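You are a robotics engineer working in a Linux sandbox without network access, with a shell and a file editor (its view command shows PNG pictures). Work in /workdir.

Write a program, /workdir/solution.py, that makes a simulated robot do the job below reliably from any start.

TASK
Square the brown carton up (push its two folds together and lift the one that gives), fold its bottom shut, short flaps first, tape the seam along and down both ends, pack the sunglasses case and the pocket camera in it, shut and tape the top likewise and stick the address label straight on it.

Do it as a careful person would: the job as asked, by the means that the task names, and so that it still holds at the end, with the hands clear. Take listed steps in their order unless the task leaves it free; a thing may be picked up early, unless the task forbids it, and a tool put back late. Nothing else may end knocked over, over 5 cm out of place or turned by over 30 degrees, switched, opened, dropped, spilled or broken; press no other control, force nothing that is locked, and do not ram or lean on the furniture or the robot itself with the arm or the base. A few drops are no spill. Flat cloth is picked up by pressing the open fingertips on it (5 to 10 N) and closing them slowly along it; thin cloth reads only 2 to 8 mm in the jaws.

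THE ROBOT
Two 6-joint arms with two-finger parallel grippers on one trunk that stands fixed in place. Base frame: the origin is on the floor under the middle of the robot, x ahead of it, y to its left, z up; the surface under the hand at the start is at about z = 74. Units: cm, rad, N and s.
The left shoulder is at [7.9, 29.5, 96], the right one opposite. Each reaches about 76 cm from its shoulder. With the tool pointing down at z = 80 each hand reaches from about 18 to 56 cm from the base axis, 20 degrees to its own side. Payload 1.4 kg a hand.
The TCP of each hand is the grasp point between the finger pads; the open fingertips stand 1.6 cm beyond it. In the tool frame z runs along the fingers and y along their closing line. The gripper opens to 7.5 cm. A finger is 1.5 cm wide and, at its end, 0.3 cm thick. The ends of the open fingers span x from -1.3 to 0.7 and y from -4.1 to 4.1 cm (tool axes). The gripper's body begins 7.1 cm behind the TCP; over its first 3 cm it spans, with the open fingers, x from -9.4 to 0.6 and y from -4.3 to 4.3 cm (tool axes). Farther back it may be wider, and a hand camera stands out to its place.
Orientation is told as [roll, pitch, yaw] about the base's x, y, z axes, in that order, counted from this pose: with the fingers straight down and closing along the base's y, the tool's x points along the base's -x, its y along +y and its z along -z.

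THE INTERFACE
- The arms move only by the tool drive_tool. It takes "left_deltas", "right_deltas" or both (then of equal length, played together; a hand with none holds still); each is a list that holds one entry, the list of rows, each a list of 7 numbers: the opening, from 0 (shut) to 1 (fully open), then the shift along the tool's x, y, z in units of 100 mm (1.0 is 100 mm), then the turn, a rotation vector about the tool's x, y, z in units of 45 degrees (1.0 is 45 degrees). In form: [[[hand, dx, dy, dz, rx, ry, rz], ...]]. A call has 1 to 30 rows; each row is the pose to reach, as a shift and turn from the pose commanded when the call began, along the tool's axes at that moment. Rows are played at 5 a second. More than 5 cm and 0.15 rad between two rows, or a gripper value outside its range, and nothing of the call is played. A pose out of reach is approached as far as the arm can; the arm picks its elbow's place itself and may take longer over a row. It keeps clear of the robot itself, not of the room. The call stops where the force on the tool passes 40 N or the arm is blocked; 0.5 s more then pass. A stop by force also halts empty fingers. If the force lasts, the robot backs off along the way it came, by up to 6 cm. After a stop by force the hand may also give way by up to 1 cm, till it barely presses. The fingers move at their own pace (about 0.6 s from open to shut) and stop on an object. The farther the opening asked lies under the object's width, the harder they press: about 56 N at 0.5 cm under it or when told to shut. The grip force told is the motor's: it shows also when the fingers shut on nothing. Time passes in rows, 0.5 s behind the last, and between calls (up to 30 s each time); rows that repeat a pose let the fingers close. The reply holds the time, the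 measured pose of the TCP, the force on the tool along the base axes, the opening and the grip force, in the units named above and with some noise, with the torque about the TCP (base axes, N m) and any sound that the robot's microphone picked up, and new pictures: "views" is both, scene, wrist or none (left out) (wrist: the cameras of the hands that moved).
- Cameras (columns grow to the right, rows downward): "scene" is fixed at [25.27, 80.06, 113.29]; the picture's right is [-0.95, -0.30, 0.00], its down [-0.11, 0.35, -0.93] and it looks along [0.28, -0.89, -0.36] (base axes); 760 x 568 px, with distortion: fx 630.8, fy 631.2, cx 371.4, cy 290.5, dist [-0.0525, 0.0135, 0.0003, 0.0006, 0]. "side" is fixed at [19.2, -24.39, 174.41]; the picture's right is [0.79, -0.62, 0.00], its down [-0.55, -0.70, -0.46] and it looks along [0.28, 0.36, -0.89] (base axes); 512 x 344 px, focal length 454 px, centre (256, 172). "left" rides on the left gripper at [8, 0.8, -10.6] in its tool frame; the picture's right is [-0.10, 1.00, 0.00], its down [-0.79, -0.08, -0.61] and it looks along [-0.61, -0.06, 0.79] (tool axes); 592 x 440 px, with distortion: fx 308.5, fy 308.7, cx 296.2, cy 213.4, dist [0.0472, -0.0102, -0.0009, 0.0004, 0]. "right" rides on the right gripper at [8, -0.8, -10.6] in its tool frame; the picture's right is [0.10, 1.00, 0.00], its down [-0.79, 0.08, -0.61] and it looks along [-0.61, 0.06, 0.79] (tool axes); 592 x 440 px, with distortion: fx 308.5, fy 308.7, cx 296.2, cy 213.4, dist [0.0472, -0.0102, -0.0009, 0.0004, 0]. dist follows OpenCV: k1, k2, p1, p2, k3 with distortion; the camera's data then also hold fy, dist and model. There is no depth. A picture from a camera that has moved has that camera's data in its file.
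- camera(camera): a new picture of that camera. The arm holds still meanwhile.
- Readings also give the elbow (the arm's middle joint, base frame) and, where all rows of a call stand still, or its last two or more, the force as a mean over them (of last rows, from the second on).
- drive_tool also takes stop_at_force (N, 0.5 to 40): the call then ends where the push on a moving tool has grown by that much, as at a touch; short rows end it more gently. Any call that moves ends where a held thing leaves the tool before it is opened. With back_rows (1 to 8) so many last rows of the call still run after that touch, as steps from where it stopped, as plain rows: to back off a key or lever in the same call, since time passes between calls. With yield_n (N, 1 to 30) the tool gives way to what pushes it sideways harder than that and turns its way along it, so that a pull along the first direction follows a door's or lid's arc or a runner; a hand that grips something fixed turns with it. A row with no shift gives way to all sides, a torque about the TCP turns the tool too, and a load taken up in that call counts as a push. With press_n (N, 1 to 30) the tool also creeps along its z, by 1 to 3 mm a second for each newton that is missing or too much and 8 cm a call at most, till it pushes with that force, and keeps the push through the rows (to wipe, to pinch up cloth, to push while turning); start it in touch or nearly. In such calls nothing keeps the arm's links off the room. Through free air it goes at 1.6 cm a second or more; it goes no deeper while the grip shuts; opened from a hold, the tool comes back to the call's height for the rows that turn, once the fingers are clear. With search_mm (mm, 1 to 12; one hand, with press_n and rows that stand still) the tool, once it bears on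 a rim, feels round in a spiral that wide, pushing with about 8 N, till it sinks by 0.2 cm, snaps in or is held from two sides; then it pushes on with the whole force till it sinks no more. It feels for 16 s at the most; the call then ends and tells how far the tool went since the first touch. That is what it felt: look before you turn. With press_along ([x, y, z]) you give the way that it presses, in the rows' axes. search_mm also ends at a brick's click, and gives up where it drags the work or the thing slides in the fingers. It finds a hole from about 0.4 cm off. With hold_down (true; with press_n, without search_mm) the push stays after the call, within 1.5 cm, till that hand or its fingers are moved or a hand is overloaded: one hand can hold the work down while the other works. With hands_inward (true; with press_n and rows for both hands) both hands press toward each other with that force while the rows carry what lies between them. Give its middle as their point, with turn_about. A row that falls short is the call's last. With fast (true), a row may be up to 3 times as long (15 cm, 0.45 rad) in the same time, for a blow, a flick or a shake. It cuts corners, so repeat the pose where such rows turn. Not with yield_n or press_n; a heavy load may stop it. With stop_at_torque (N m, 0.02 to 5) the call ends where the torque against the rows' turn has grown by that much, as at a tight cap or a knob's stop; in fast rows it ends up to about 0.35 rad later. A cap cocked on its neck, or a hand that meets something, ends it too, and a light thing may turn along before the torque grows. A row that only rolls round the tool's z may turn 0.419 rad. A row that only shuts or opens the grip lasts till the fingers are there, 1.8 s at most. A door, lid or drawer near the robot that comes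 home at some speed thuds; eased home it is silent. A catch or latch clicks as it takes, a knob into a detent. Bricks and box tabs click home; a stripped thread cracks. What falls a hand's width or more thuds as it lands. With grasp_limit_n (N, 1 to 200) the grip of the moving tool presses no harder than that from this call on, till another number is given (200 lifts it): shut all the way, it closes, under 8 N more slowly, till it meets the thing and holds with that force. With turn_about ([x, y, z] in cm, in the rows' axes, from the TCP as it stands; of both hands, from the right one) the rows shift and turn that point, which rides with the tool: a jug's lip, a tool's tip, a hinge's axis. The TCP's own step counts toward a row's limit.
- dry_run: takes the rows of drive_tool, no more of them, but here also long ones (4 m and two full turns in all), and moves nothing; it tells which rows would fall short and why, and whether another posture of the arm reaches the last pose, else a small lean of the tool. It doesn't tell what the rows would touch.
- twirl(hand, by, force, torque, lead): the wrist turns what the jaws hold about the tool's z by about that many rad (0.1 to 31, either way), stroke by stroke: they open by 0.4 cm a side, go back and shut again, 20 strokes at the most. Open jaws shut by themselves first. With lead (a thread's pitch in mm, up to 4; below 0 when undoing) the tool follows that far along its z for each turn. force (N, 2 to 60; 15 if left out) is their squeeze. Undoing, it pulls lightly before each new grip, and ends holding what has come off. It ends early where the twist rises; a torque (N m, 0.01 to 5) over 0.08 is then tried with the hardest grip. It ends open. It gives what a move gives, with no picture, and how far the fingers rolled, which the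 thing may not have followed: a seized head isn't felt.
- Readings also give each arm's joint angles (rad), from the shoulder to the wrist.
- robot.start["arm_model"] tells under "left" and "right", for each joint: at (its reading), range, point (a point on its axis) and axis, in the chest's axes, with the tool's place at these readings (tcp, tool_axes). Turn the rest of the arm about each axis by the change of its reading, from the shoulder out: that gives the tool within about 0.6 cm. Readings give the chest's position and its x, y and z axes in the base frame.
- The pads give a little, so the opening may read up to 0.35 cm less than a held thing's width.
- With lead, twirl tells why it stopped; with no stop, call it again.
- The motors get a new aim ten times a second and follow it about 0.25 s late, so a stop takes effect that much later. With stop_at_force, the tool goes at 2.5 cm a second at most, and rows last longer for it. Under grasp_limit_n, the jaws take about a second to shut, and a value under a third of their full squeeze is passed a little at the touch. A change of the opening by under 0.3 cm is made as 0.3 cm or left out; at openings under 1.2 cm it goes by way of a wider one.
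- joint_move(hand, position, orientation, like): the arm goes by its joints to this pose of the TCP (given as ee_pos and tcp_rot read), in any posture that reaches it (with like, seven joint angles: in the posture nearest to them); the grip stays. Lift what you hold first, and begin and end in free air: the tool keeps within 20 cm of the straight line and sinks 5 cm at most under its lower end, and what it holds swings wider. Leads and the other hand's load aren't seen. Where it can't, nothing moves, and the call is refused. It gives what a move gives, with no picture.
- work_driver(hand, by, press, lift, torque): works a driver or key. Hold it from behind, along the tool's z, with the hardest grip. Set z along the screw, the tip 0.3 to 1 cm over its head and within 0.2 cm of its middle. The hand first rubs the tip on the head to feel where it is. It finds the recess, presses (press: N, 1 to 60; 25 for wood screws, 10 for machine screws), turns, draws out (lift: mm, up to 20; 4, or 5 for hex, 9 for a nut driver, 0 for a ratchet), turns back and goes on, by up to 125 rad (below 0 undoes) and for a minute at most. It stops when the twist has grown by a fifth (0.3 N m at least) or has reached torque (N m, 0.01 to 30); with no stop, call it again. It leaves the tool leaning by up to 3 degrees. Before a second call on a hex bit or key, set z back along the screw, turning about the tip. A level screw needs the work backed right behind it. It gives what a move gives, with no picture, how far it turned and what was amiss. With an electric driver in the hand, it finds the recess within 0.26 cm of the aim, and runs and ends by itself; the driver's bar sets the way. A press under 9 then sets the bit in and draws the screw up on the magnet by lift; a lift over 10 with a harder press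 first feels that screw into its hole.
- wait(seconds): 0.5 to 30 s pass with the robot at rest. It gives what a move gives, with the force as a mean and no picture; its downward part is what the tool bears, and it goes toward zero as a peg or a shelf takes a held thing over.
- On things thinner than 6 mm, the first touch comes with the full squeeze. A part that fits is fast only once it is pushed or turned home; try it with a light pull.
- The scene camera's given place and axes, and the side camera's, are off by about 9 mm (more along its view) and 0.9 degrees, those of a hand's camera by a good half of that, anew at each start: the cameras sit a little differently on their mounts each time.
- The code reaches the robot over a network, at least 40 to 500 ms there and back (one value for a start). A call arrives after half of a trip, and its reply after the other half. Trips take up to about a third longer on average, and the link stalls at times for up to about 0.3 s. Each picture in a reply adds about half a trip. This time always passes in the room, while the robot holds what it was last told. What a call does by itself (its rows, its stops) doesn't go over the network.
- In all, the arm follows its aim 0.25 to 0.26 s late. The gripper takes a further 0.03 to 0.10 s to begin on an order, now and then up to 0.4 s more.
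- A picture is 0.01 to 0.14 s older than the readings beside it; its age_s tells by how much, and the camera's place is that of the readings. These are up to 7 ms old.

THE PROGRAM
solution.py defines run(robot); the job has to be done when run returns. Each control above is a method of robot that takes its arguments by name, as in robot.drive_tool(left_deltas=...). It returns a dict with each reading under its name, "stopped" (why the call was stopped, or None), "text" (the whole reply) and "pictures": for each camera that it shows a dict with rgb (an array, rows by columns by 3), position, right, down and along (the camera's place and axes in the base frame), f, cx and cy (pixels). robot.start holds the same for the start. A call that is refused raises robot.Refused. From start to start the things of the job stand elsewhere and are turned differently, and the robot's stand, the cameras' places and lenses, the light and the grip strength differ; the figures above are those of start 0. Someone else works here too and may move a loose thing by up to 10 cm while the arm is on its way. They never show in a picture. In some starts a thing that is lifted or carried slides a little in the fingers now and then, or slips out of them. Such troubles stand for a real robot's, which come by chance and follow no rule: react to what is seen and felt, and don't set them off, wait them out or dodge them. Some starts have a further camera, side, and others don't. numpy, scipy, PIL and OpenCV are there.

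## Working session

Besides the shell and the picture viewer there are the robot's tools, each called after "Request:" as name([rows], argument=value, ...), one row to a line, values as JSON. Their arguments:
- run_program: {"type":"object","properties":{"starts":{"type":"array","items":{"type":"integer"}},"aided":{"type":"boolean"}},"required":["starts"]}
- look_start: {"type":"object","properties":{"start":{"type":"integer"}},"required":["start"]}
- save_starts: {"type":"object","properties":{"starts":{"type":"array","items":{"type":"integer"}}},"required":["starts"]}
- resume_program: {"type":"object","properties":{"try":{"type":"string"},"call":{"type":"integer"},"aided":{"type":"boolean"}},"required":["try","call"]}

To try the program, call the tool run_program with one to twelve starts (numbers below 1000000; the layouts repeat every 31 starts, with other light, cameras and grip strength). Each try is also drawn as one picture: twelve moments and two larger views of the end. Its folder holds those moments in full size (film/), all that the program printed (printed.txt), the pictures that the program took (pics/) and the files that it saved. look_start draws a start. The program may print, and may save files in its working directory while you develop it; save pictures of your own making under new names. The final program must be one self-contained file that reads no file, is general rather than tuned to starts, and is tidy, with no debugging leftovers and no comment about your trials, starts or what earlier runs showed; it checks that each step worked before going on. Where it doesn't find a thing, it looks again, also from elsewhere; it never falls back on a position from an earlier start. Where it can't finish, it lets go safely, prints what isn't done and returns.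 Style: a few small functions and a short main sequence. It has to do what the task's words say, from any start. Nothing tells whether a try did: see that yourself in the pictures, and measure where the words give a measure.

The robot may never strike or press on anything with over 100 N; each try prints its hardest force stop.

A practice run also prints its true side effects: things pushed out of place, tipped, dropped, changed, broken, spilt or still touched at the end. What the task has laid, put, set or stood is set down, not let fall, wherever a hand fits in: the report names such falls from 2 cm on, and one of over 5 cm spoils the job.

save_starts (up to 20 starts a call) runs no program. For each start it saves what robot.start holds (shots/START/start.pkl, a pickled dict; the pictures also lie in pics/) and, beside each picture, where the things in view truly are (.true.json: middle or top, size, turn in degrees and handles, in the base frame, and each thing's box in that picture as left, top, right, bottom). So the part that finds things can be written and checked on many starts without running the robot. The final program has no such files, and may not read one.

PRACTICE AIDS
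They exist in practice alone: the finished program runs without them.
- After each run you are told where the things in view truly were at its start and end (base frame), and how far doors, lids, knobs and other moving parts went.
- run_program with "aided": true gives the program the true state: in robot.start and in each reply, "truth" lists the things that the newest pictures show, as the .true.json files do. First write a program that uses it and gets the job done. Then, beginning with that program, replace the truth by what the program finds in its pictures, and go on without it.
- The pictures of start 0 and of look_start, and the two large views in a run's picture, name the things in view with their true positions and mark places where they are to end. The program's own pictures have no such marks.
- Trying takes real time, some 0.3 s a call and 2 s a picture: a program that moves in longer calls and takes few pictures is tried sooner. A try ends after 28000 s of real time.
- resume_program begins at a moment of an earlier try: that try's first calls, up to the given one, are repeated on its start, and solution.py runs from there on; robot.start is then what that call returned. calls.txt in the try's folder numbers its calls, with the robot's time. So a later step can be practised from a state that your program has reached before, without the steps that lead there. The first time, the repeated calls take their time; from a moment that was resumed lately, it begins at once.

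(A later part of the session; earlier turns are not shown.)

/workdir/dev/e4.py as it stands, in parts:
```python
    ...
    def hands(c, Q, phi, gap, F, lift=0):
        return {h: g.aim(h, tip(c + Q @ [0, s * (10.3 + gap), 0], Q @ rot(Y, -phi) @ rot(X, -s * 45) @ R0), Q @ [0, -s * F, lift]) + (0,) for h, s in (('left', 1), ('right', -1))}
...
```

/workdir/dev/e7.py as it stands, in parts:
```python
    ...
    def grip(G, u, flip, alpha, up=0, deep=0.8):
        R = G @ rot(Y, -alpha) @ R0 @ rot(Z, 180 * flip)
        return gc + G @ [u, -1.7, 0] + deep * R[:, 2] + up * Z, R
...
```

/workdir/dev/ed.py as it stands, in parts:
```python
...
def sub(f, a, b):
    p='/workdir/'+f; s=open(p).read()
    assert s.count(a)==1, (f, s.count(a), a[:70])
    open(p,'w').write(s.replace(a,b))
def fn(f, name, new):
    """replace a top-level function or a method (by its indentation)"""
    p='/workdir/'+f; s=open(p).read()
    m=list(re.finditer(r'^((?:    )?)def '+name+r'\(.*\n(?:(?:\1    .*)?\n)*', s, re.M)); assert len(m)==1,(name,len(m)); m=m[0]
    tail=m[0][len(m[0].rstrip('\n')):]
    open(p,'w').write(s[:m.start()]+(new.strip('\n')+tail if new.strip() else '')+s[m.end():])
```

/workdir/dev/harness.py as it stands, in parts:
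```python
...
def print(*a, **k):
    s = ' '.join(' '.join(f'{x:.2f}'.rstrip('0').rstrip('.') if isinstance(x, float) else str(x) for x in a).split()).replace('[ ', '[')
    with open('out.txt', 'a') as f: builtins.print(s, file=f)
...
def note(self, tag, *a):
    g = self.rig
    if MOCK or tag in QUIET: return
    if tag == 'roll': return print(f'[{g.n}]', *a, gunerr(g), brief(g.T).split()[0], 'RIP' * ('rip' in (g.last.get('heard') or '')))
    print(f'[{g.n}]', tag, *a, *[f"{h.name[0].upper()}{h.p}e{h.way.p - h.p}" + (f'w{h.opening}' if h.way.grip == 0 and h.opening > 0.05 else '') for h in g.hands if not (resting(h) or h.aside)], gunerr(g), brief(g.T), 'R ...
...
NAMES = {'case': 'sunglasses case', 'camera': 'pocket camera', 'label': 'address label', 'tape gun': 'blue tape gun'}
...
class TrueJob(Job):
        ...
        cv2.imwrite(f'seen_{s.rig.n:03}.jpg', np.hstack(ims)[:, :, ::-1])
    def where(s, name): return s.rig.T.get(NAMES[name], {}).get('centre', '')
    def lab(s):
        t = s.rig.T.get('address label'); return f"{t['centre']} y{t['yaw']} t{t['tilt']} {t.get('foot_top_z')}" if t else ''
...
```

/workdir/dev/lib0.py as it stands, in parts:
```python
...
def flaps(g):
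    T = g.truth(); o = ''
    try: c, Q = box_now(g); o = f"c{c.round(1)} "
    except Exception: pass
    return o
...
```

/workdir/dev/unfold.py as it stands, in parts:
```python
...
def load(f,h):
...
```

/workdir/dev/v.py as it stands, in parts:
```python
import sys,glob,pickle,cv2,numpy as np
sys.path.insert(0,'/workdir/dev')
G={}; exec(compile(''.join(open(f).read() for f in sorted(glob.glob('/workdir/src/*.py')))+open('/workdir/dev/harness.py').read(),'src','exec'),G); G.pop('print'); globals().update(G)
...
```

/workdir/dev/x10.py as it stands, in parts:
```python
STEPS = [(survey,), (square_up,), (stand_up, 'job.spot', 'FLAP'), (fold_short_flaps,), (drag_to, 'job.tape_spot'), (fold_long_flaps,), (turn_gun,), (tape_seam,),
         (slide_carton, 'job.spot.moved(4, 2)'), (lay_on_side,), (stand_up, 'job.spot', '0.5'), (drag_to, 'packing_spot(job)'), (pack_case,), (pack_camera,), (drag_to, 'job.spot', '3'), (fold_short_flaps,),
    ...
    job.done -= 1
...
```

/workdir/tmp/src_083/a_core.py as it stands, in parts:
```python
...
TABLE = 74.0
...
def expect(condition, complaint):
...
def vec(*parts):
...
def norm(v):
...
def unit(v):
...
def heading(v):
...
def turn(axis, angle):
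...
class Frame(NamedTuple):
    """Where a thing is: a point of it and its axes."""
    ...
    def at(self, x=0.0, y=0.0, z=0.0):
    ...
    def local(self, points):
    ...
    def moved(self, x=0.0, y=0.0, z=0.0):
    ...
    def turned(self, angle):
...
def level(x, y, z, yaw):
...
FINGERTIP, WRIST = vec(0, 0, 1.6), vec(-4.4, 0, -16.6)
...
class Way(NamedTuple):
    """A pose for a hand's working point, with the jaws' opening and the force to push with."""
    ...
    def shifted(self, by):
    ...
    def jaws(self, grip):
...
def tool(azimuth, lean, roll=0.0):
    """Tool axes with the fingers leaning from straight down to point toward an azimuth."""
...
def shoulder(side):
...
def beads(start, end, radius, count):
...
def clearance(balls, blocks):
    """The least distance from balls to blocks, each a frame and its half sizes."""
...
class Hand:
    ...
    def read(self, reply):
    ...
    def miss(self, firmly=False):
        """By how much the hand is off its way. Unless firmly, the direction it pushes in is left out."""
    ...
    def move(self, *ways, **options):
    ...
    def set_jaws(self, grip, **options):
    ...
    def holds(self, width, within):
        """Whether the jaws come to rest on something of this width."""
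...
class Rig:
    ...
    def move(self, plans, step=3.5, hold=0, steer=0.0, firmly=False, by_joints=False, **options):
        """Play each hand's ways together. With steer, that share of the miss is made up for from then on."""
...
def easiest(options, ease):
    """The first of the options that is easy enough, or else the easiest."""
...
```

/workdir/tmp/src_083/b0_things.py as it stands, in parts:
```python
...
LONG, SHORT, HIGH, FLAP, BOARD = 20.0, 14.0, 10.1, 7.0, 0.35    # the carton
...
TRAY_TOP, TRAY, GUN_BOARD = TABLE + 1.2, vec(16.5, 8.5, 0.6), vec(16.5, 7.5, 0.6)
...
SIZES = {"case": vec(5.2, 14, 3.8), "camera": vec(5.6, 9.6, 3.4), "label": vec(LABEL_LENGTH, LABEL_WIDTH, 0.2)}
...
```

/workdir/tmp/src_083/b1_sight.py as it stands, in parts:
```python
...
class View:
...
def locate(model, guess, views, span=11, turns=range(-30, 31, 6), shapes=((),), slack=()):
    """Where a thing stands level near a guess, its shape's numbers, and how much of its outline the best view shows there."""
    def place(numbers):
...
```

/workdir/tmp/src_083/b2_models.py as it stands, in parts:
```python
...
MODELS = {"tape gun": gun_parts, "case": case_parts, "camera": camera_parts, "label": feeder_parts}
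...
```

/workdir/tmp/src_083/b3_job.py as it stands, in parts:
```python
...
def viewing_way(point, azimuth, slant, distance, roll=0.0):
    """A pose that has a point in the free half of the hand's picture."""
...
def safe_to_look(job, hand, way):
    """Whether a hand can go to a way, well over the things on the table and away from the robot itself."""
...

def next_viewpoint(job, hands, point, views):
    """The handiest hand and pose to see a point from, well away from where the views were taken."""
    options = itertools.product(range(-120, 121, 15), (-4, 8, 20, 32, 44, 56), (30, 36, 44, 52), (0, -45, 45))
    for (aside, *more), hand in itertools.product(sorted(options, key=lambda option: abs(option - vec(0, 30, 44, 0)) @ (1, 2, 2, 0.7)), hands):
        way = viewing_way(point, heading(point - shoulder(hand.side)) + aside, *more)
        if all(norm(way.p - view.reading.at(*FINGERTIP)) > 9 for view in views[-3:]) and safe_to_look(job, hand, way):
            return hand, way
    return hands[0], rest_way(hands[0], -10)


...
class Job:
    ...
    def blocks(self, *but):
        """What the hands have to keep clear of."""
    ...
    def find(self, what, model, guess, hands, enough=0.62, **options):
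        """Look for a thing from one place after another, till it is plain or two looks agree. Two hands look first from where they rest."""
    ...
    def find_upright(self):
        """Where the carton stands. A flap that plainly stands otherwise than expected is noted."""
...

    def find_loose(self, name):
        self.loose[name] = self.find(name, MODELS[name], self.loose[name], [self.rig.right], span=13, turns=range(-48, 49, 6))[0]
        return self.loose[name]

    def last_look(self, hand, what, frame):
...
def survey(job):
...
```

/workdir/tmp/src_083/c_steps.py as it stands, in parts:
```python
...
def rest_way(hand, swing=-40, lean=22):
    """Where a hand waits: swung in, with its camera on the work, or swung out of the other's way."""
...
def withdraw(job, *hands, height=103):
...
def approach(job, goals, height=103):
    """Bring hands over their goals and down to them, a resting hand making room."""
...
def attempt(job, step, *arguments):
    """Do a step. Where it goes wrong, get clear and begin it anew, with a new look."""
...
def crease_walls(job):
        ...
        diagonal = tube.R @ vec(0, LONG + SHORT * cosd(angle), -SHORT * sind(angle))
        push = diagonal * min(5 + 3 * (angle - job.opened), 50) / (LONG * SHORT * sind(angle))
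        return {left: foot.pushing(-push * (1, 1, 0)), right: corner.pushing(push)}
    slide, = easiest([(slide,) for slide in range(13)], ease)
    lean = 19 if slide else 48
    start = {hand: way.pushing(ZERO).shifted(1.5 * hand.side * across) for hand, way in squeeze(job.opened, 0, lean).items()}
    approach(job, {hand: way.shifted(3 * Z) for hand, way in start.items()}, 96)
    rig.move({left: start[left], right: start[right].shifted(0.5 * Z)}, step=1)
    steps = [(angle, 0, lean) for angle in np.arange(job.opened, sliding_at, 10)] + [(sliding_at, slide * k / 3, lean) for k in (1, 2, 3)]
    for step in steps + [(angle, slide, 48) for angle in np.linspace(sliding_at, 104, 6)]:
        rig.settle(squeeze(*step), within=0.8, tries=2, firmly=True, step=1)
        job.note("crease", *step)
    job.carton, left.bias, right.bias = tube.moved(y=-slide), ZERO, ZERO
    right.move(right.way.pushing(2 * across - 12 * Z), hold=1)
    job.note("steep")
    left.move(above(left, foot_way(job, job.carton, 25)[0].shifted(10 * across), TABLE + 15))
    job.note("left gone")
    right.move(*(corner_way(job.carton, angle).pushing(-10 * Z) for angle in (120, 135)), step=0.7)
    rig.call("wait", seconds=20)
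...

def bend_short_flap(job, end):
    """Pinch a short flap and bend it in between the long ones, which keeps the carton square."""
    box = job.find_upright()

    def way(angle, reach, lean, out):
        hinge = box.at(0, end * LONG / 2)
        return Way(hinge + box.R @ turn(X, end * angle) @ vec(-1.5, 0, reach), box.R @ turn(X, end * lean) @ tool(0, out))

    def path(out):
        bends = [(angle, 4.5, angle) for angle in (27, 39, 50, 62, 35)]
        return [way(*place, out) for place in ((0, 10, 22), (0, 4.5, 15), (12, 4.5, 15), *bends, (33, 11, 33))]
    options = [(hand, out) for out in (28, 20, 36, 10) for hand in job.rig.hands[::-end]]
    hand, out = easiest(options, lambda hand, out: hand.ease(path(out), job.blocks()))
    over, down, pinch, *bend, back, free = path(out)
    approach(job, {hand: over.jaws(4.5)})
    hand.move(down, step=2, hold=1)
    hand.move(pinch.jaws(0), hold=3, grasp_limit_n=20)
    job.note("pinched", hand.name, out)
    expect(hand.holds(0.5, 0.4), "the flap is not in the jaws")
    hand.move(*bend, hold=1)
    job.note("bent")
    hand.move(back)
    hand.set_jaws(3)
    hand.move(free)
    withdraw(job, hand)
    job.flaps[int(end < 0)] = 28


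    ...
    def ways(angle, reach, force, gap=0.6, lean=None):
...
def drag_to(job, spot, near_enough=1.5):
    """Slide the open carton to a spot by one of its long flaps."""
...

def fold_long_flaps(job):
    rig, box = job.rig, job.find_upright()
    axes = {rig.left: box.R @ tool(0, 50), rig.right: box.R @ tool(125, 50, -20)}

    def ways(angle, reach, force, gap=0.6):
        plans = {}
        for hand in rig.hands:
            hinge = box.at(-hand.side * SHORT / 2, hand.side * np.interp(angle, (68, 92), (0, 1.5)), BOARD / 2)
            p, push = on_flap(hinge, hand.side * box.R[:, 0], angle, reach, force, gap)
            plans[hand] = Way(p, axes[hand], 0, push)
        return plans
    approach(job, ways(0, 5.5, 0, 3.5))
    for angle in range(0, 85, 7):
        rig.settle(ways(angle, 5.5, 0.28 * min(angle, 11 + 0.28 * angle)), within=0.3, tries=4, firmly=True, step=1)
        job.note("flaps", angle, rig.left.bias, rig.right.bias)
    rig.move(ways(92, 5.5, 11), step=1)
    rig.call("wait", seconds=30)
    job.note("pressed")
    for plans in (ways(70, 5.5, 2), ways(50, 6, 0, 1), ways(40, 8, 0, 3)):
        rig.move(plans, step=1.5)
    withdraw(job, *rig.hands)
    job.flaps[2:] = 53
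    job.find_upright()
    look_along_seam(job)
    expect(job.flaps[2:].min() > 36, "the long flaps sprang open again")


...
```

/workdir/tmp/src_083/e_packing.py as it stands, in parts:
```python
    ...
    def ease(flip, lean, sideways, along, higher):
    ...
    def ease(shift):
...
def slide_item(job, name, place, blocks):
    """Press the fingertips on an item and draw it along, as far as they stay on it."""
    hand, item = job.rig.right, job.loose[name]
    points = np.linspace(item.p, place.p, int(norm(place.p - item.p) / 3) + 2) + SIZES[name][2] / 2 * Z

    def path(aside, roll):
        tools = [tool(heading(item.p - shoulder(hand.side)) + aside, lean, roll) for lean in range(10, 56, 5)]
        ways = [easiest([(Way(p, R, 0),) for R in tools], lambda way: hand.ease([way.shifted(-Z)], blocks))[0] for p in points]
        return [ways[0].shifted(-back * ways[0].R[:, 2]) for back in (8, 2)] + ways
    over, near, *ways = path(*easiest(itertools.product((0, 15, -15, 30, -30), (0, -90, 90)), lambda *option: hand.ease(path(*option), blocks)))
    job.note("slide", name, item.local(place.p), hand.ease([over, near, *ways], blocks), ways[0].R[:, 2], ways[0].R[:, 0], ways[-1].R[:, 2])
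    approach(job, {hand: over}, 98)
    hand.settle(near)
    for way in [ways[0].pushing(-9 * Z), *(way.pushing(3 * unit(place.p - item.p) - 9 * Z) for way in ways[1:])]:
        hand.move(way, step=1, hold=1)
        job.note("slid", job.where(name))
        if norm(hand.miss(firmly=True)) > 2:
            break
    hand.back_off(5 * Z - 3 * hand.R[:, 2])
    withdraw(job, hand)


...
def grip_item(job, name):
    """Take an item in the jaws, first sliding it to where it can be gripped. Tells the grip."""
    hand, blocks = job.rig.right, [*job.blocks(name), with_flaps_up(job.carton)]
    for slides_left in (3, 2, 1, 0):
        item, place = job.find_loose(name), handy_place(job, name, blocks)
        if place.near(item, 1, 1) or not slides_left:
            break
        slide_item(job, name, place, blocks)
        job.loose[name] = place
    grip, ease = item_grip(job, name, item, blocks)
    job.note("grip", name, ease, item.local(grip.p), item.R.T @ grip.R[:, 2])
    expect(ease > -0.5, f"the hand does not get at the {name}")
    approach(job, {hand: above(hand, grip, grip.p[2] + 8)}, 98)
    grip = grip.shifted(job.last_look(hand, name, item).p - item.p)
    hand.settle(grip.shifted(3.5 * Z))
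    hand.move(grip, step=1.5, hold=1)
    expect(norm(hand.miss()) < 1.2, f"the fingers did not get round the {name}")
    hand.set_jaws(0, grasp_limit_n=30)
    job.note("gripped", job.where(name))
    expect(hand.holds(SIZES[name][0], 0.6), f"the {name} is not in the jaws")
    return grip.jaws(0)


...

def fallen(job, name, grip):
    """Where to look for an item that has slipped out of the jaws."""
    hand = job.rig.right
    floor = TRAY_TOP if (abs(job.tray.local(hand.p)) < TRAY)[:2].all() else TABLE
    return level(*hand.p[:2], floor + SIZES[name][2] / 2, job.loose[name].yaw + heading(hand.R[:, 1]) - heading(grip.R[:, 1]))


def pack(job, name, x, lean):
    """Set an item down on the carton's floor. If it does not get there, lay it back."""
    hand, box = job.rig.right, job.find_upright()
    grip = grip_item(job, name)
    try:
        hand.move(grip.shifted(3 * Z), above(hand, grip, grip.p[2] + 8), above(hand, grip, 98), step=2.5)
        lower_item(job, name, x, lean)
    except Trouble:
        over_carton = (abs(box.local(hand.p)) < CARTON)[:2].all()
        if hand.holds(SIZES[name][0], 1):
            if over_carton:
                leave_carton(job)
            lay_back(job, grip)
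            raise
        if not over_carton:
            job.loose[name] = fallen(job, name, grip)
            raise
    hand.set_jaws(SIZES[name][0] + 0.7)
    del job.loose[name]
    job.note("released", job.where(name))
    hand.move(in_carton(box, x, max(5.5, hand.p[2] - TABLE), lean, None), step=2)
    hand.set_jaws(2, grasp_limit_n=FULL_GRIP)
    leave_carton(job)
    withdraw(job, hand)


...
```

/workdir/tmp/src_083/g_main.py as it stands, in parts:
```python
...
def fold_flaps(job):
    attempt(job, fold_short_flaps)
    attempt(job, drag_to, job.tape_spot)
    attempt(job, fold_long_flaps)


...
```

```bash
cd /workdir && sed -n '/^def slide_item/,/^def with_flaps_up/p;/^def grip_item/,/^def way_into/p' src/e_packing.py | grep -n "note" ; cat > tmp/e.py <<'E'
import sys; sys.path.insert(0,'/workdir/dev')
from ed import *
fn('src/c_steps.py','bend_short_flap','''
def bend_flap(job, k, angle):
    """Pinch the left, right, far or near flap and bend it in by an angle, which breaks its crease."""
    box, end = job.find_upright(), (1, -1, -1, 1)[k]
    frame, half = (box, LONG / 2) if k < 2 else (box.turned(90), SHORT / 2)

    def way(bent, reach, lean, out):
        return Way(frame.at(0, end * half) + frame.R @ turn(X, end * bent) @ vec(-1.5, 0, reach), frame.R @ turn(X, end * lean) @ tool(0, out))

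    def path(out):
        bends = [(bent, 4.5, bent) for bent in (*np.linspace(27, angle, 4), angle - 27)]
        return [way(*place, out) for place in ((0, 10, 22), (0, 4.5, 15), (12, 4.5, 15), *bends, (angle - 29, 11, angle - 29))]
    options = [(hand, out) for out in (28, 20, 36, 10) for hand in job.rig.hands[::-end if k < 2 else -1]]
    hand, out = easiest(options, lambda hand, out: hand.ease(path(out), job.blocks()))
    over, down, pinch, *bend, back, free = path(out)
    approach(job, {hand: over.jaws(4.5)})
    hand.move(down, step=2, hold=1)
    hand.move(pinch.jaws(0), hold=3, grasp_limit_n=20)
    job.note("pinched", hand.name, out, hand.ease(path(out), job.blocks()))
    expect(hand.holds(0.5, 0.4), "the flap is not in the jaws")
    hand.move(*bend, hold=1)
    job.note("bent")
    hand.move(back)
    hand.set_jaws(3)
    hand.move(free)
    withdraw(job, hand)
    job.flaps[k] = angle - 34
''')
sub('src/c_steps.py','''    job.find_upright()
    for end, angle in zip((1, -1), job.flaps):
        if angle < 15:
            bend_short_flap(job, end)
''','''    """Bend them in between the long flaps, which keeps the carton square, and press them down till they stay."""
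    job.find_upright()
    for k in (0, 1):
        if job.flaps[k] < 15:
            bend_flap(job, k, 62)
''')
sub('src/c_steps.py','''def fold_long_flaps(job):
''','''def fold_long_flaps(job):
    """Bend each by itself, so that they give alike, and press them down together."""
    drag_to(job, job.tape_spot)
    for k in (2, 3):
        if job.flaps[k] < 36:
            bend_flap(job, k, 43)
''')
sub('src/g_main.py','''    attempt(job, drag_to, job.tape_spot)
''','')
sub('src/c_steps.py','''    steps = [(angle, 0, lean) for angle in np.arange(job.opened, sliding_at, 10)] + [(sliding_at, slide * k / 3, lean) for k in (1, 2, 3)]
''','''    steps = [(angle, 0, lean) for angle in np.arange(job.opened, sliding_at, 10)]
    steps += [(sliding_at, slide * k / 3, 6) for k in range(4) if slide]    # upright, the fingertips do not dig into the table
''')
# viewpoints
sub('src/b3_job.py','''def next_viewpoint(job, hands, point, views):
    """The handiest hand and pose to see a point from, well away from where the views were taken."""
''','''def open_to_view(job, point, way):
    """Whether the line of sight from a way to a point passes well clear of the label feeder."""
    if job.feeder is None or norm(point - job.feeder.p) < 5:
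        return True
    sight = unit(way.p + way.R @ EYE - point)
    return clearance(beads(point + 4 * sight, point + 20 * sight, 3.3, 9), job.feeder_blocks()) > 0


def next_viewpoint(job, hands, point, views):
    """The handiest hand and pose to see a point from, well away from where the views were taken."""
''')
E
python3 tmp/e.py; sed -n '/^def next_viewpoint/,/^def view_from/p;/def blocks/,/def boards/p' src/b3_job.py; python3 - <<'E'
import pickle
for n in range(31):
    import json,glob
    T={}
    for f in glob.glob(f'/workdir/shots/{n}/pics/*.true.json'):
        j=json.load(open(f)); j=j if isinstance(j,list) else j.get('things',j)
        for t in j: T[t['name']]=t
    print(n,*[(T[k]['centre'][:2]) for k in('address label','sunglasses case','pocket camera') if k in T],T['sunglasses case']['yaw'],end=' | ' if n%2==0 else '\n')
E
```

```text
11:    job.note("slide", name, item.local(place.p), hand.ease([over, near, *ways], blocks), ways[0].R[:, 2], ways[0].R[:, 0], ways[-1].R[:, 2])
16:        job.note("slid", job.where(name))
34:    job.note("grip", name, ease, item.local(grip.p), item.R.T @ grip.R[:, 2])
42:    job.note("gripped", job.where(name))
def next_viewpoint(job, hands, point, views):
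    """The handiest hand and pose to see a point from, well away from where the views were taken."""
    options = itertools.product(range(-120, 121, 15), (-4, 8, 20, 32, 44, 56), (30, 36, 44, 52), (0, -45, 45))
    for (aside, *more), hand in itertools.product(sorted(options, key=lambda option: abs(option - vec(0, 30, 44, 0)) @ (1, 2, 2, 0.7)), hands):
        way = viewing_way(point, heading(point - shoulder(hand.side)) + aside, *more)
        if all(norm(way.p - view.reading.at(*FINGERTIP)) > 9 for view in views[-3:]) and safe_to_look(job, hand, way):
            return hand, way
    return hands[0], rest_way(hands[0], -10)


def view_from(job, hand, way):
    def blocks(self, *but):
        """What the hands have to keep clear of."""
        blocks = [*self.boards(), (self.leaflet, vec(5, 26, 15)),
                  (self.feeder.moved(2.9, 0, -3.8), vec(5.4, 5.9, 3.75)), (self.feeder.moved(-2.85, 0, -0.15), vec(0.35, 4.8, 0.1))]
        blocks += [(frame, SIZES[name] / 2) for name, frame in self.loose.items() if name not in but]
        blocks += [(Frame(self.gun.at(*ROLL), turn(Z, angle)), vec(4.9, 2.7, 2.9)) for angle in (0, 60, 120)]
        return blocks + [(self.gun.moved(-9.3, -1.7), vec(6, 1.1, 1.7)), (self.gun.moved(11, -3.5), vec(4.3, 2.8, 2.9))]

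    def boards(self):
0 [52.5, -15.5] [64.2, -14.2] [72.4, -13.2] 96.0 | 1 [49.2, -26.7] [37.5, -25.2] [29.3, -24.1] -98.0
2 [53.1, -31.9] [41.4, -30.4] [33.2, -29.4] -97.0 | 3 [55.3, -21.7] [43.6, -20.8] [35.3, -20.1] -95.0
4 [59.7, -11.9] [47.9, -11.4] [39.6, -11.0] -92.0 | 5 [37.6, -21.4] [48.9, -18.1] [56.9, -15.8] 106.0
6 [50.9, -28.9] [39.1, -29.9] [30.8, -30.5] -86.0 | 7 [62.2, -27.7] [50.4, -27.0] [42.1, -26.6] -93.0
8 [61.7, -11.8] [49.9, -12.2] [41.6, -12.4] -88.0 | 9 [46.4, -25.2] [58.1, -26.8] [66.3, -28.0] 82.0
10 [57.1, -26.9] [56.9, -15.1] [56.8, -6.8] -179.0 | 11 [55.1, -31.1] [55.7, -19.3] [56.0, -11.0] 177.0
12 [55.3, -23.3] [44.8, -17.8] [37.5, -13.9] -118.0 | 13 [55.2, -12.6] [47.8, -21.8] [42.6, -28.3] -39.0
14 [62.1, -18.6] [50.3, -18.1] [42.0, -17.7] -93.0 | 15 [61.2, -35.8] [49.8, -32.9] [41.8, -30.8] -105.0
16 [38.5, -25.3] [36.1, -36.8] [34.4, -44.9] -12.0 | 17 [46.9, -17.8] [41.4, -28.2] [37.5, -35.5] -28.0
18 [43.9, -22.4] [45.6, -34.1] [46.9, -42.3] 9.0 | 19 [43.9, -35.5] [42.2, -23.8] [41.0, -15.6] -172.0
20 [59.4, -28.2] [47.6, -28.4] [39.3, -28.5] -89.0 | 21 [66.3, -21.5] [54.8, -18.7] [46.8, -16.7] -104.0
22 [31.0, -27.6] [41.8, -22.9] [49.4, -19.5] 114.0 | 23 [45.1, -19.8] [56.6, -16.9] [64.6, -14.9] 104.0
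24 [38.9, -27.5] [49.4, -22.3] [56.9, -18.6] 116.0 | 25 [40.6, -28.5] [52.4, -28.2] [60.7, -28.0] 91.0
26 [45.0, -30.6] [39.4, -20.2] [35.4, -12.9] -152.0 | 27 [49.8, -22.4] [38.5, -19.0] [30.6, -16.6] -107.0
28 [49.4, -20.5] [37.7, -19.9] [29.4, -19.5] -93.0 | 29 [48.8, -20.5] [37.4, -23.5] [29.4, -25.6] -75.0
30 [67.1, -28.0] [55.3, -28.4] [47.0, -28.7] -88.0 | 
```

```bash
cd /workdir && cat > tmp/e.py <<'E'
import sys; sys.path.insert(0,'/workdir/dev')
from ed import *
fn('src/b3_job.py','open_to_view','''
def open_to_view(job, point, hand, way):
    """1 if the line of sight from a way to a point passes well clear of the label feeder."""
    if job.feeder is None or norm(point - job.feeder.p) < 5:
        return 1
    sight = unit(way.p + way.R @ (hand.mount.p - FINGERTIP) - point)
    return clearance(beads(point + 4 * sight, point + 20 * sight, 0, 9), job.feeder_blocks()) / 5
''')
fn('src/b3_job.py','next_viewpoint','''
def next_viewpoint(job, hands, point, views):
    """The handiest hand and pose to see a point from, well away from where the views were taken."""
    def viewpoints():
        options = itertools.product(range(-120, 121, 15), (-4, 8, 20, 32, 44, 56), (30, 36, 44, 52), (0, -45, 45))
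        for (aside, *more), hand in itertools.product(sorted(options, key=lambda option: abs(option - vec(0, 30, 44, 0)) @ (1, 2, 2, 0.7)), hands):
            way = viewing_way(point, heading(point - shoulder(hand.side)) + aside, *more)
            if all(norm(way.p - view.reading.at(*FINGERTIP)) > 9 for view in views[-3:]) and safe_to_look(job, hand, way):
                yield hand, way
    return easiest(viewpoints(), functools.partial(open_to_view, job, point)) or (hands[0], rest_way(hands[0], -10))
''')
sub('src/b3_job.py','''        blocks = [*self.boards(), (self.leaflet, vec(5, 26, 15)),
                  (self.feeder.moved(2.9, 0, -3.8), vec(5.4, 5.9, 3.75)), (self.feeder.moved(-2.85, 0, -0.15), vec(0.35, 4.8, 0.1))]
''','''        blocks = [*self.boards(), *self.feeder_blocks(), (self.leaflet, vec(5, 26, 15))]
''')
sub('src/b3_job.py','''    def boards(self):
''','''    def feeder_blocks(self):
        return [(self.feeder.moved(2.9, 0, -3.8), vec(5.4, 5.9, 3.75)), (self.feeder.moved(-2.85, 0, -0.15), vec(0.35, 4.8, 0.1))]

    def boards(self):
''')
E
python3 tmp/e.py; dev/mk x9.py; cat > tmp/v.py <<'E'
import sys,time
src=open('/workdir/dev/mock').read().split('W={}')[0]; exec(src)
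globals().update({k:v for k,v in M.items() if k not in('print','find','note','run')})
for n in (0,9,23,25,5,22,24,3,4,10,13,18,19,21,30):
    job=TrueJob(Mock(n)); survey(job); h=job.rig.right; o=[]
    for name in('case','camera'):
        p=job.loose[name].p; t=time.time(); _,w=next_viewpoint(job,[h],p,[]); e=w.p+w.R@vec(8,0,-12.2)-p
        h.mount=Frame(vec(8,0,-10.6),np.eye(3)); t=time.time(); _,w=next_viewpoint(job,[h],p,[]); e=w.p+w.R@vec(8,0,-12.2)-p
        o+=[name,round(open_to_view(job,p,h,w),2),e.round(0),round(time.time()-t,1)]
    print(n,*o)
E
python3 tmp/v.py
```

```text
0 case 0.98 [-15. -27.  32.] 0.2 camera 1.65 [-35.  -9.  37.] 0.0
9 case 1.1 [-19. -13.  37.] 0.0 camera 1.66 [-31.  -1.  32.] 0.0
23 case 1.13 [-20.  12.  37.] 0.1 camera 1.63 [-30.  -8.  32.] 0.0
25 case 1.0 [-16. -10.  31.] 0.0 camera 1.63 [-31.  -1.  32.] 0.0
5 case 1.14 [-17.   9.  31.] 0.0 camera 1.63 [-29.  -8.  32.] 0.0
22 case 1.25 [-10.  -2.  28.] 0.0 camera 2.28 [-19.  -4.  31.] 0.0
24 case 1.0 [-19.   2.  31.] 0.0 camera 2.29 [-19.  -4.  31.] 0.0
3 case 2.16 [-19.  -5.  31.] 0.0 camera 3.79 [-18.  -6.  31.] 0.0
4 case 2.14 [-17.  -8.  31.] 0.0 camera 3.77 [-17.  -9.  31.] 0.0
10 case 1.43 [-29.  -9.  32.] 0.0 camera 2.83 [-28. -13.  32.] 0.0
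13 case 2.08 [-19.  -4.  31.] 0.0 camera 3.69 [-19.  -1.  31.] 0.0
18 case 1.52 [-19.   2.  31.] 0.0 camera 2.97 [-18.   5.  31.] 0.0
19 case 1.7 [-19.  -3.  31.] 0.0 camera 3.17 [-18.  -7.  31.] 0.0
21 case 2.13 [-19.  -4.  31.] 0.0 camera 3.76 [-18.  -6.  31.] 0.0
30 case 2.18 [-19.  -1.  31.] 0.0 camera 3.83 [-19.  -1.  31.] 0.0
```

```bash
cd /workdir && cat > tmp/e.py <<'E'
import sys; sys.path.insert(0,'/workdir/dev')
from ed import *
sub('src/b3_job.py','''    def find_loose(self, name):
        self.loose[name] = self.find(name, MODELS[name], self.loose[name], [self.rig.right], span=13, turns=range(-48, 49, 6))[0]
        return self.loose[name]
''','''    def resting_at(self, name, place):
        """An item at a place, on the tray or beside it."""
        floor = TRAY_TOP if (abs(self.tray.local(place.p)) < TRAY)[:2].all() else TABLE
        return level(*place.p[:2], floor + SIZES[name][2] / 2, place.yaw)

    def find_loose(self, name):
        found, _, views = self.find(name, MODELS[name], self.loose[name], [self.rig.right], span=13, turns=range(-48, 49, 6))
        self.loose[name] = found if name == "label" else locate(MODELS[name], self.resting_at(name, found), views, 1, (0,))[0]
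        return self.loose[name]
''')
fn('src/e_packing.py','fallen','''
def fallen(job, name, grip):
    """Where to look for an item that has slipped out of the jaws."""
    hand = job.rig.right
    return job.resting_at(name, level(*hand.p, job.loose[name].yaw + heading(hand.R[:, 1]) - heading(grip.R[:, 1])))
''')
sub('src/e_packing.py','''    """Press the fingertips on an item and draw it along, as far as they stay on it."""
    hand, item = job.rig.right, job.loose[name]
    points = np.linspace(item.p, place.p, int(norm(place.p - item.p) / 3) + 2) + SIZES[name][2] / 2 * Z
''','''    """Press the fingertips on an item, behind its middle so that it does not tip, and draw it along as far as they stay on it."""
    hand, item = job.rig.right, job.loose[name]
    forward = unit(place.p - item.p)
    points = np.linspace(item.p, place.p, int(norm(place.p - item.p) / 3) + 2) + SIZES[name][2] / 2 * Z - 0.7 * forward
''')
sub('src/e_packing.py','3 * unit(place.p - item.p) - 9 * Z','3 * forward - 9 * Z')
sub('src/e_packing.py','''        return [ways[0].shifted(-back * ways[0].R[:, 2]) for back in (8, 2)] + ways
''','''        return [ways[0].shifted(1.5 * Z - back * ways[0].R[:, 2]) for back in (7, 1)] + ways
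''')
sub('src/e_packing.py','''    hand.move(grip, step=1.5, hold=1)
    expect(norm(hand.miss()) < 1.2, f"the fingers did not get round the {name}")
''','''    for up in (1.3, 0):
        hand.move(grip.shifted(up * Z), step=1.2, hold=1, steer=0.3)
        job.note("round", job.where(name))
        expect(norm(hand.miss()) < 1.2, f"the fingers did not get round the {name}")
''')
sub('src/e_packing.py','''    expect(hand.holds(SIZES[name][0], 0.6), f"the {name} is not in the jaws")
''','''    expect(hand.holds(SIZES[name][0], 0.6) or hand.holds(SIZES[name][2], 1.1), f"the {name} is not in the jaws")
''')
sub('src/e_packing.py','''    grip = grip_item(job, name)
''','''    grip, width = grip_item(job, name), hand.opening
''')
sub('src/e_packing.py','hand.holds(SIZES[name][0], 1):','hand.holds(width, 1):')
sub('src/e_packing.py','hand.set_jaws(SIZES[name][0] + 0.7)','hand.set_jaws(min(width, SIZES[name][0]) + 0.7)')
for f in('dev/x9.py','dev/x10.py'):
    s=open(f).read().replace(" (drag_to, 'job.tape_spot'),"," (lambda job: 0,),"); open(f,'w').write(s)
sub('dev/harness.py',"def where(s, name): return s.rig.T.get(NAMES[name], {}).get('centre', '')","def where(s, name):\n        t = s.rig.T.get(NAMES[name]); return f\"{t['centre']}y{t['yaw']:.0f}t{t['tilt']}\" if t else ''")
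E
python3 tmp/e.py; sed -n '/^def grip_item/,/^def way_into/p' src/e_packing.py | tail -16; dev/mk x9.py; time dev/mock 2>&1 | cut -c1-200
```

```text
    job.note("grip", name, ease, item.local(grip.p), item.R.T @ grip.R[:, 2])
    expect(ease > -0.5, f"the hand does not get at the {name}")
    approach(job, {hand: above(hand, grip, grip.p[2] + 8)}, 98)
    grip = grip.shifted(job.last_look(hand, name, item).p - item.p)
    hand.settle(grip.shifted(3.5 * Z))
    for up in (1.3, 0):
        hand.move(grip.shifted(up * Z), step=1.2, hold=1, steer=0.3)
        job.note("round", job.where(name))
        expect(norm(hand.miss()) < 1.2, f"the fingers did not get round the {name}")
    hand.set_jaws(0, grasp_limit_n=30)
    job.note("gripped", job.where(name))
    expect(hand.holds(SIZES[name][0], 0.6) or hand.holds(SIZES[name][2], 1.1), f"the {name} is not in the jaws")
    return grip.jaws(0)


def way_into_carton(hand, box):
calls 596 seconds 994.8
grip_gun l.things 31 4:-0.2@1431 14:-0.2@1431 21:-0.2@1431 0:-0.1@1431 1:-0.1@1431
release_gun l.things 31 4:-0.2@1444 14:-0.2@1444 21:-0.2@1444 0:-0.1@1444 1:-0.1@1444
grip_item r.reach 2 0:1.5@1733 23:2.1@1733
pack r.reach 1 0:2.7@1782
grip_item r.things 28 1:-0.1@1735 2:-0.1@1735 3:-0.1@1735 4:-0.1@1735 5:-0.1@1735
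stand_up r.deck 11 17:-0.4@1199 3:-0.3@1198 6:-0.3@1198 19:-0.3@1199 30:-0.3@1198
lay_strip arms 6 7:0.7@1601 13:0.7@1601 30:0.7@1601 11:0.9@1601 26:0.9@1601
bend_flap r.reach 1 8:2.6@1237
fold_long_flaps r.reach 1 8:0.2@1338
crease_walls l.things 1 18:-0.4@1139
push l.deck 1 19:-0.2@1092
let_go_of_label r.deck 1 20:0.4@1982
real	4m0.145s
user	7m37.401s
sys	0m1.176s
```

```bash
cd /workdir && ls && ls dev src && wc -l src/* && cat dev/mk dev/final
```

```text
__pycache__
dev
out.txt
pics
runs
shots
solution.py
src
start0
tmp
dev:
body.py
c1.py
c10.py
c2.py
c3.py
c4.py
c5.py
c6.py
c7.py
c8.py
c9.py
col.py
dry
e1.py
e2.py
e3.py
e4.py
e5.py
e6.py
e7.py
e8.py
ed.py
ends.py
ends2.py
f1.py
f2.py
f3.py
f4.py
f5.py
f6.py
f7.py
final
fo
g1.py
g10.py
g11.py
g12.py
g13.py
g14.py
g15.py
g16.py
g2.py
g3.py
g4.py
g5.py
g6.py
g7.py
g8.py
g9.py
h1.py
h2.py
harness.py
kin.py
labs.py
lay.py
lib0.py
m.py
mk
mock
mont.py
o
oldharness.py
out.txt
p.py
pm
r
reach.py
replay
rp
st.py
strip.py
sv
t1.py
t2.py
t3.py
t4.py
t5.py
t6.py
t7.py
ti
tr
unfold.py
v.py
viz.py
x1.py
x10.py
x11.py
x2.py
x3.py
x4.py
x5.py
x6.py
x7.py
x8.py
x9.py
y1.py

src:
a_core.py
b0_things.py
b1_sight.py
b2_models.py
b3_job.py
c_steps.py
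d_taping.py
e_packing.py
f_label.py
g_main.py
  436 src/a_core.py
   14 src/b0_things.py
  174 src/b1_sight.py
   88 src/b2_models.py
  242 src/b3_job.py
  457 src/c_steps.py
  210 src/d_taping.py
  202 src/e_packing.py
  190 src/f_label.py
   59 src/g_main.py
 2072 total
#!/usr/bin/env python3
# mk exp.py [run_prefix call]  -> solution.py (dev build)
import sys,glob,pickle,base64
s=''.join(open(f).read() for f in sorted(glob.glob('/workdir/src/*.py')))+open('/workdir/dev/harness.py').read()
def stream(run,name):
    f=open(sorted(glob.glob(f'/workdir/runs/{run}*'))[-1]+'/'+name,'rb')
    while True:
        try: yield pickle.load(f)
        except EOFError: return
if len(sys.argv)>2:
    L=[(next(r['clock'] for k,r in stream(run,'replies.pkl') if k==int(n)),next(st for st in stream(run,'state.pkl') if st[0]==int(n))) for run,n in zip(sys.argv[2::2],sys.argv[3::2])]
    s=s.replace('RESUME = None','RESUME = '+repr(base64.b64encode(pickle.dumps(L)).decode()))
import os
s=s.replace('QUIET = ()','QUIET = '+repr(tuple(os.environ.get('Q','').split(',')))+'; UNTIL = '+os.environ.get('U','0'))
compile(s,'s','exec')
open('/workdir/solution.py','w').write(s+open('/workdir/dev/'+sys.argv[1]).read())
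#!/usr/bin/env python3
# builds the tidy solution.py from src/
import glob,re,ast,collections,sys
s=''.join(open(f).read() for f in sorted(glob.glob('/workdir/src/*.py')))
s=re.sub(r'^ *(job|self|hand\.rig\.job)\.(note|snap|seen)\(.*\n','',s,flags=re.M)
for a in (' and not MOCK',' or MOCK and along == 11',' or MOCK'): s=s.replace(a,'')
s=re.sub(r'\n+# -----','\n\n\n# -----',s)
assert not re.search(r'MOCK|\.note\b|\.seen\(|\.lab\(|\.where\(|\.snap\b',s)
t=ast.parse(s)
uses=collections.Counter([n.id for n in ast.walk(t) if isinstance(n,ast.Name) and isinstance(n.ctx,ast.Load)]+[n.attr for n in ast.walk(t) if isinstance(n,ast.Attribute) and isinstance(n.ctx,ast.Load)])
for n in ast.walk(t):
    if isinstance(n,(ast.FunctionDef,ast.ClassDef)) and not uses[n.name] and n.name not in('run','__init__'): print('unused',n.name)
    if isinstance(n,ast.Attribute) and isinstance(n.ctx,ast.Store) and not uses[n.attr]: print('unused attr',n.attr)
    if isinstance(n,(ast.FunctionDef,ast.Module)):
        st={m.id for m in ast.walk(n) if isinstance(m,ast.Name) and isinstance(m.ctx,ast.Store)}|({a.arg for a in n.args.args} if hasattr(n,'args') else set())
        ld={m.id for m in ast.walk(n) if isinstance(m,ast.Name) and isinstance(m.ctx,ast.Load)}
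        if st-ld-{'_','self'}: print('unused in',getattr(n,'name','module'),st-ld-{'_','self'})
import builtins
defined={m.id for m in ast.walk(t) if isinstance(m,ast.Name) and isinstance(m.ctx,ast.Store)}|{m.name for m in ast.walk(t) if isinstance(m,(ast.FunctionDef,ast.ClassDef,ast.ExceptHandler))}|{m.arg for m in ast.walk(t) if isinstance(m,ast.arg)}|{m.asname or m.name for m in ast.walk(t) if isinstance(m,ast.alias)}|set(dir(builtins))
print('undefined',{m.id for m in ast.walk(t) if isinstance(m,ast.Name)}-defined)
open(sys.argv[1] if len(sys.argv)>1 else '/workdir/solution.py','w').write(s); print(s.count('\n'),'lines; longest',max(map(len,s.split('\n'))))
```

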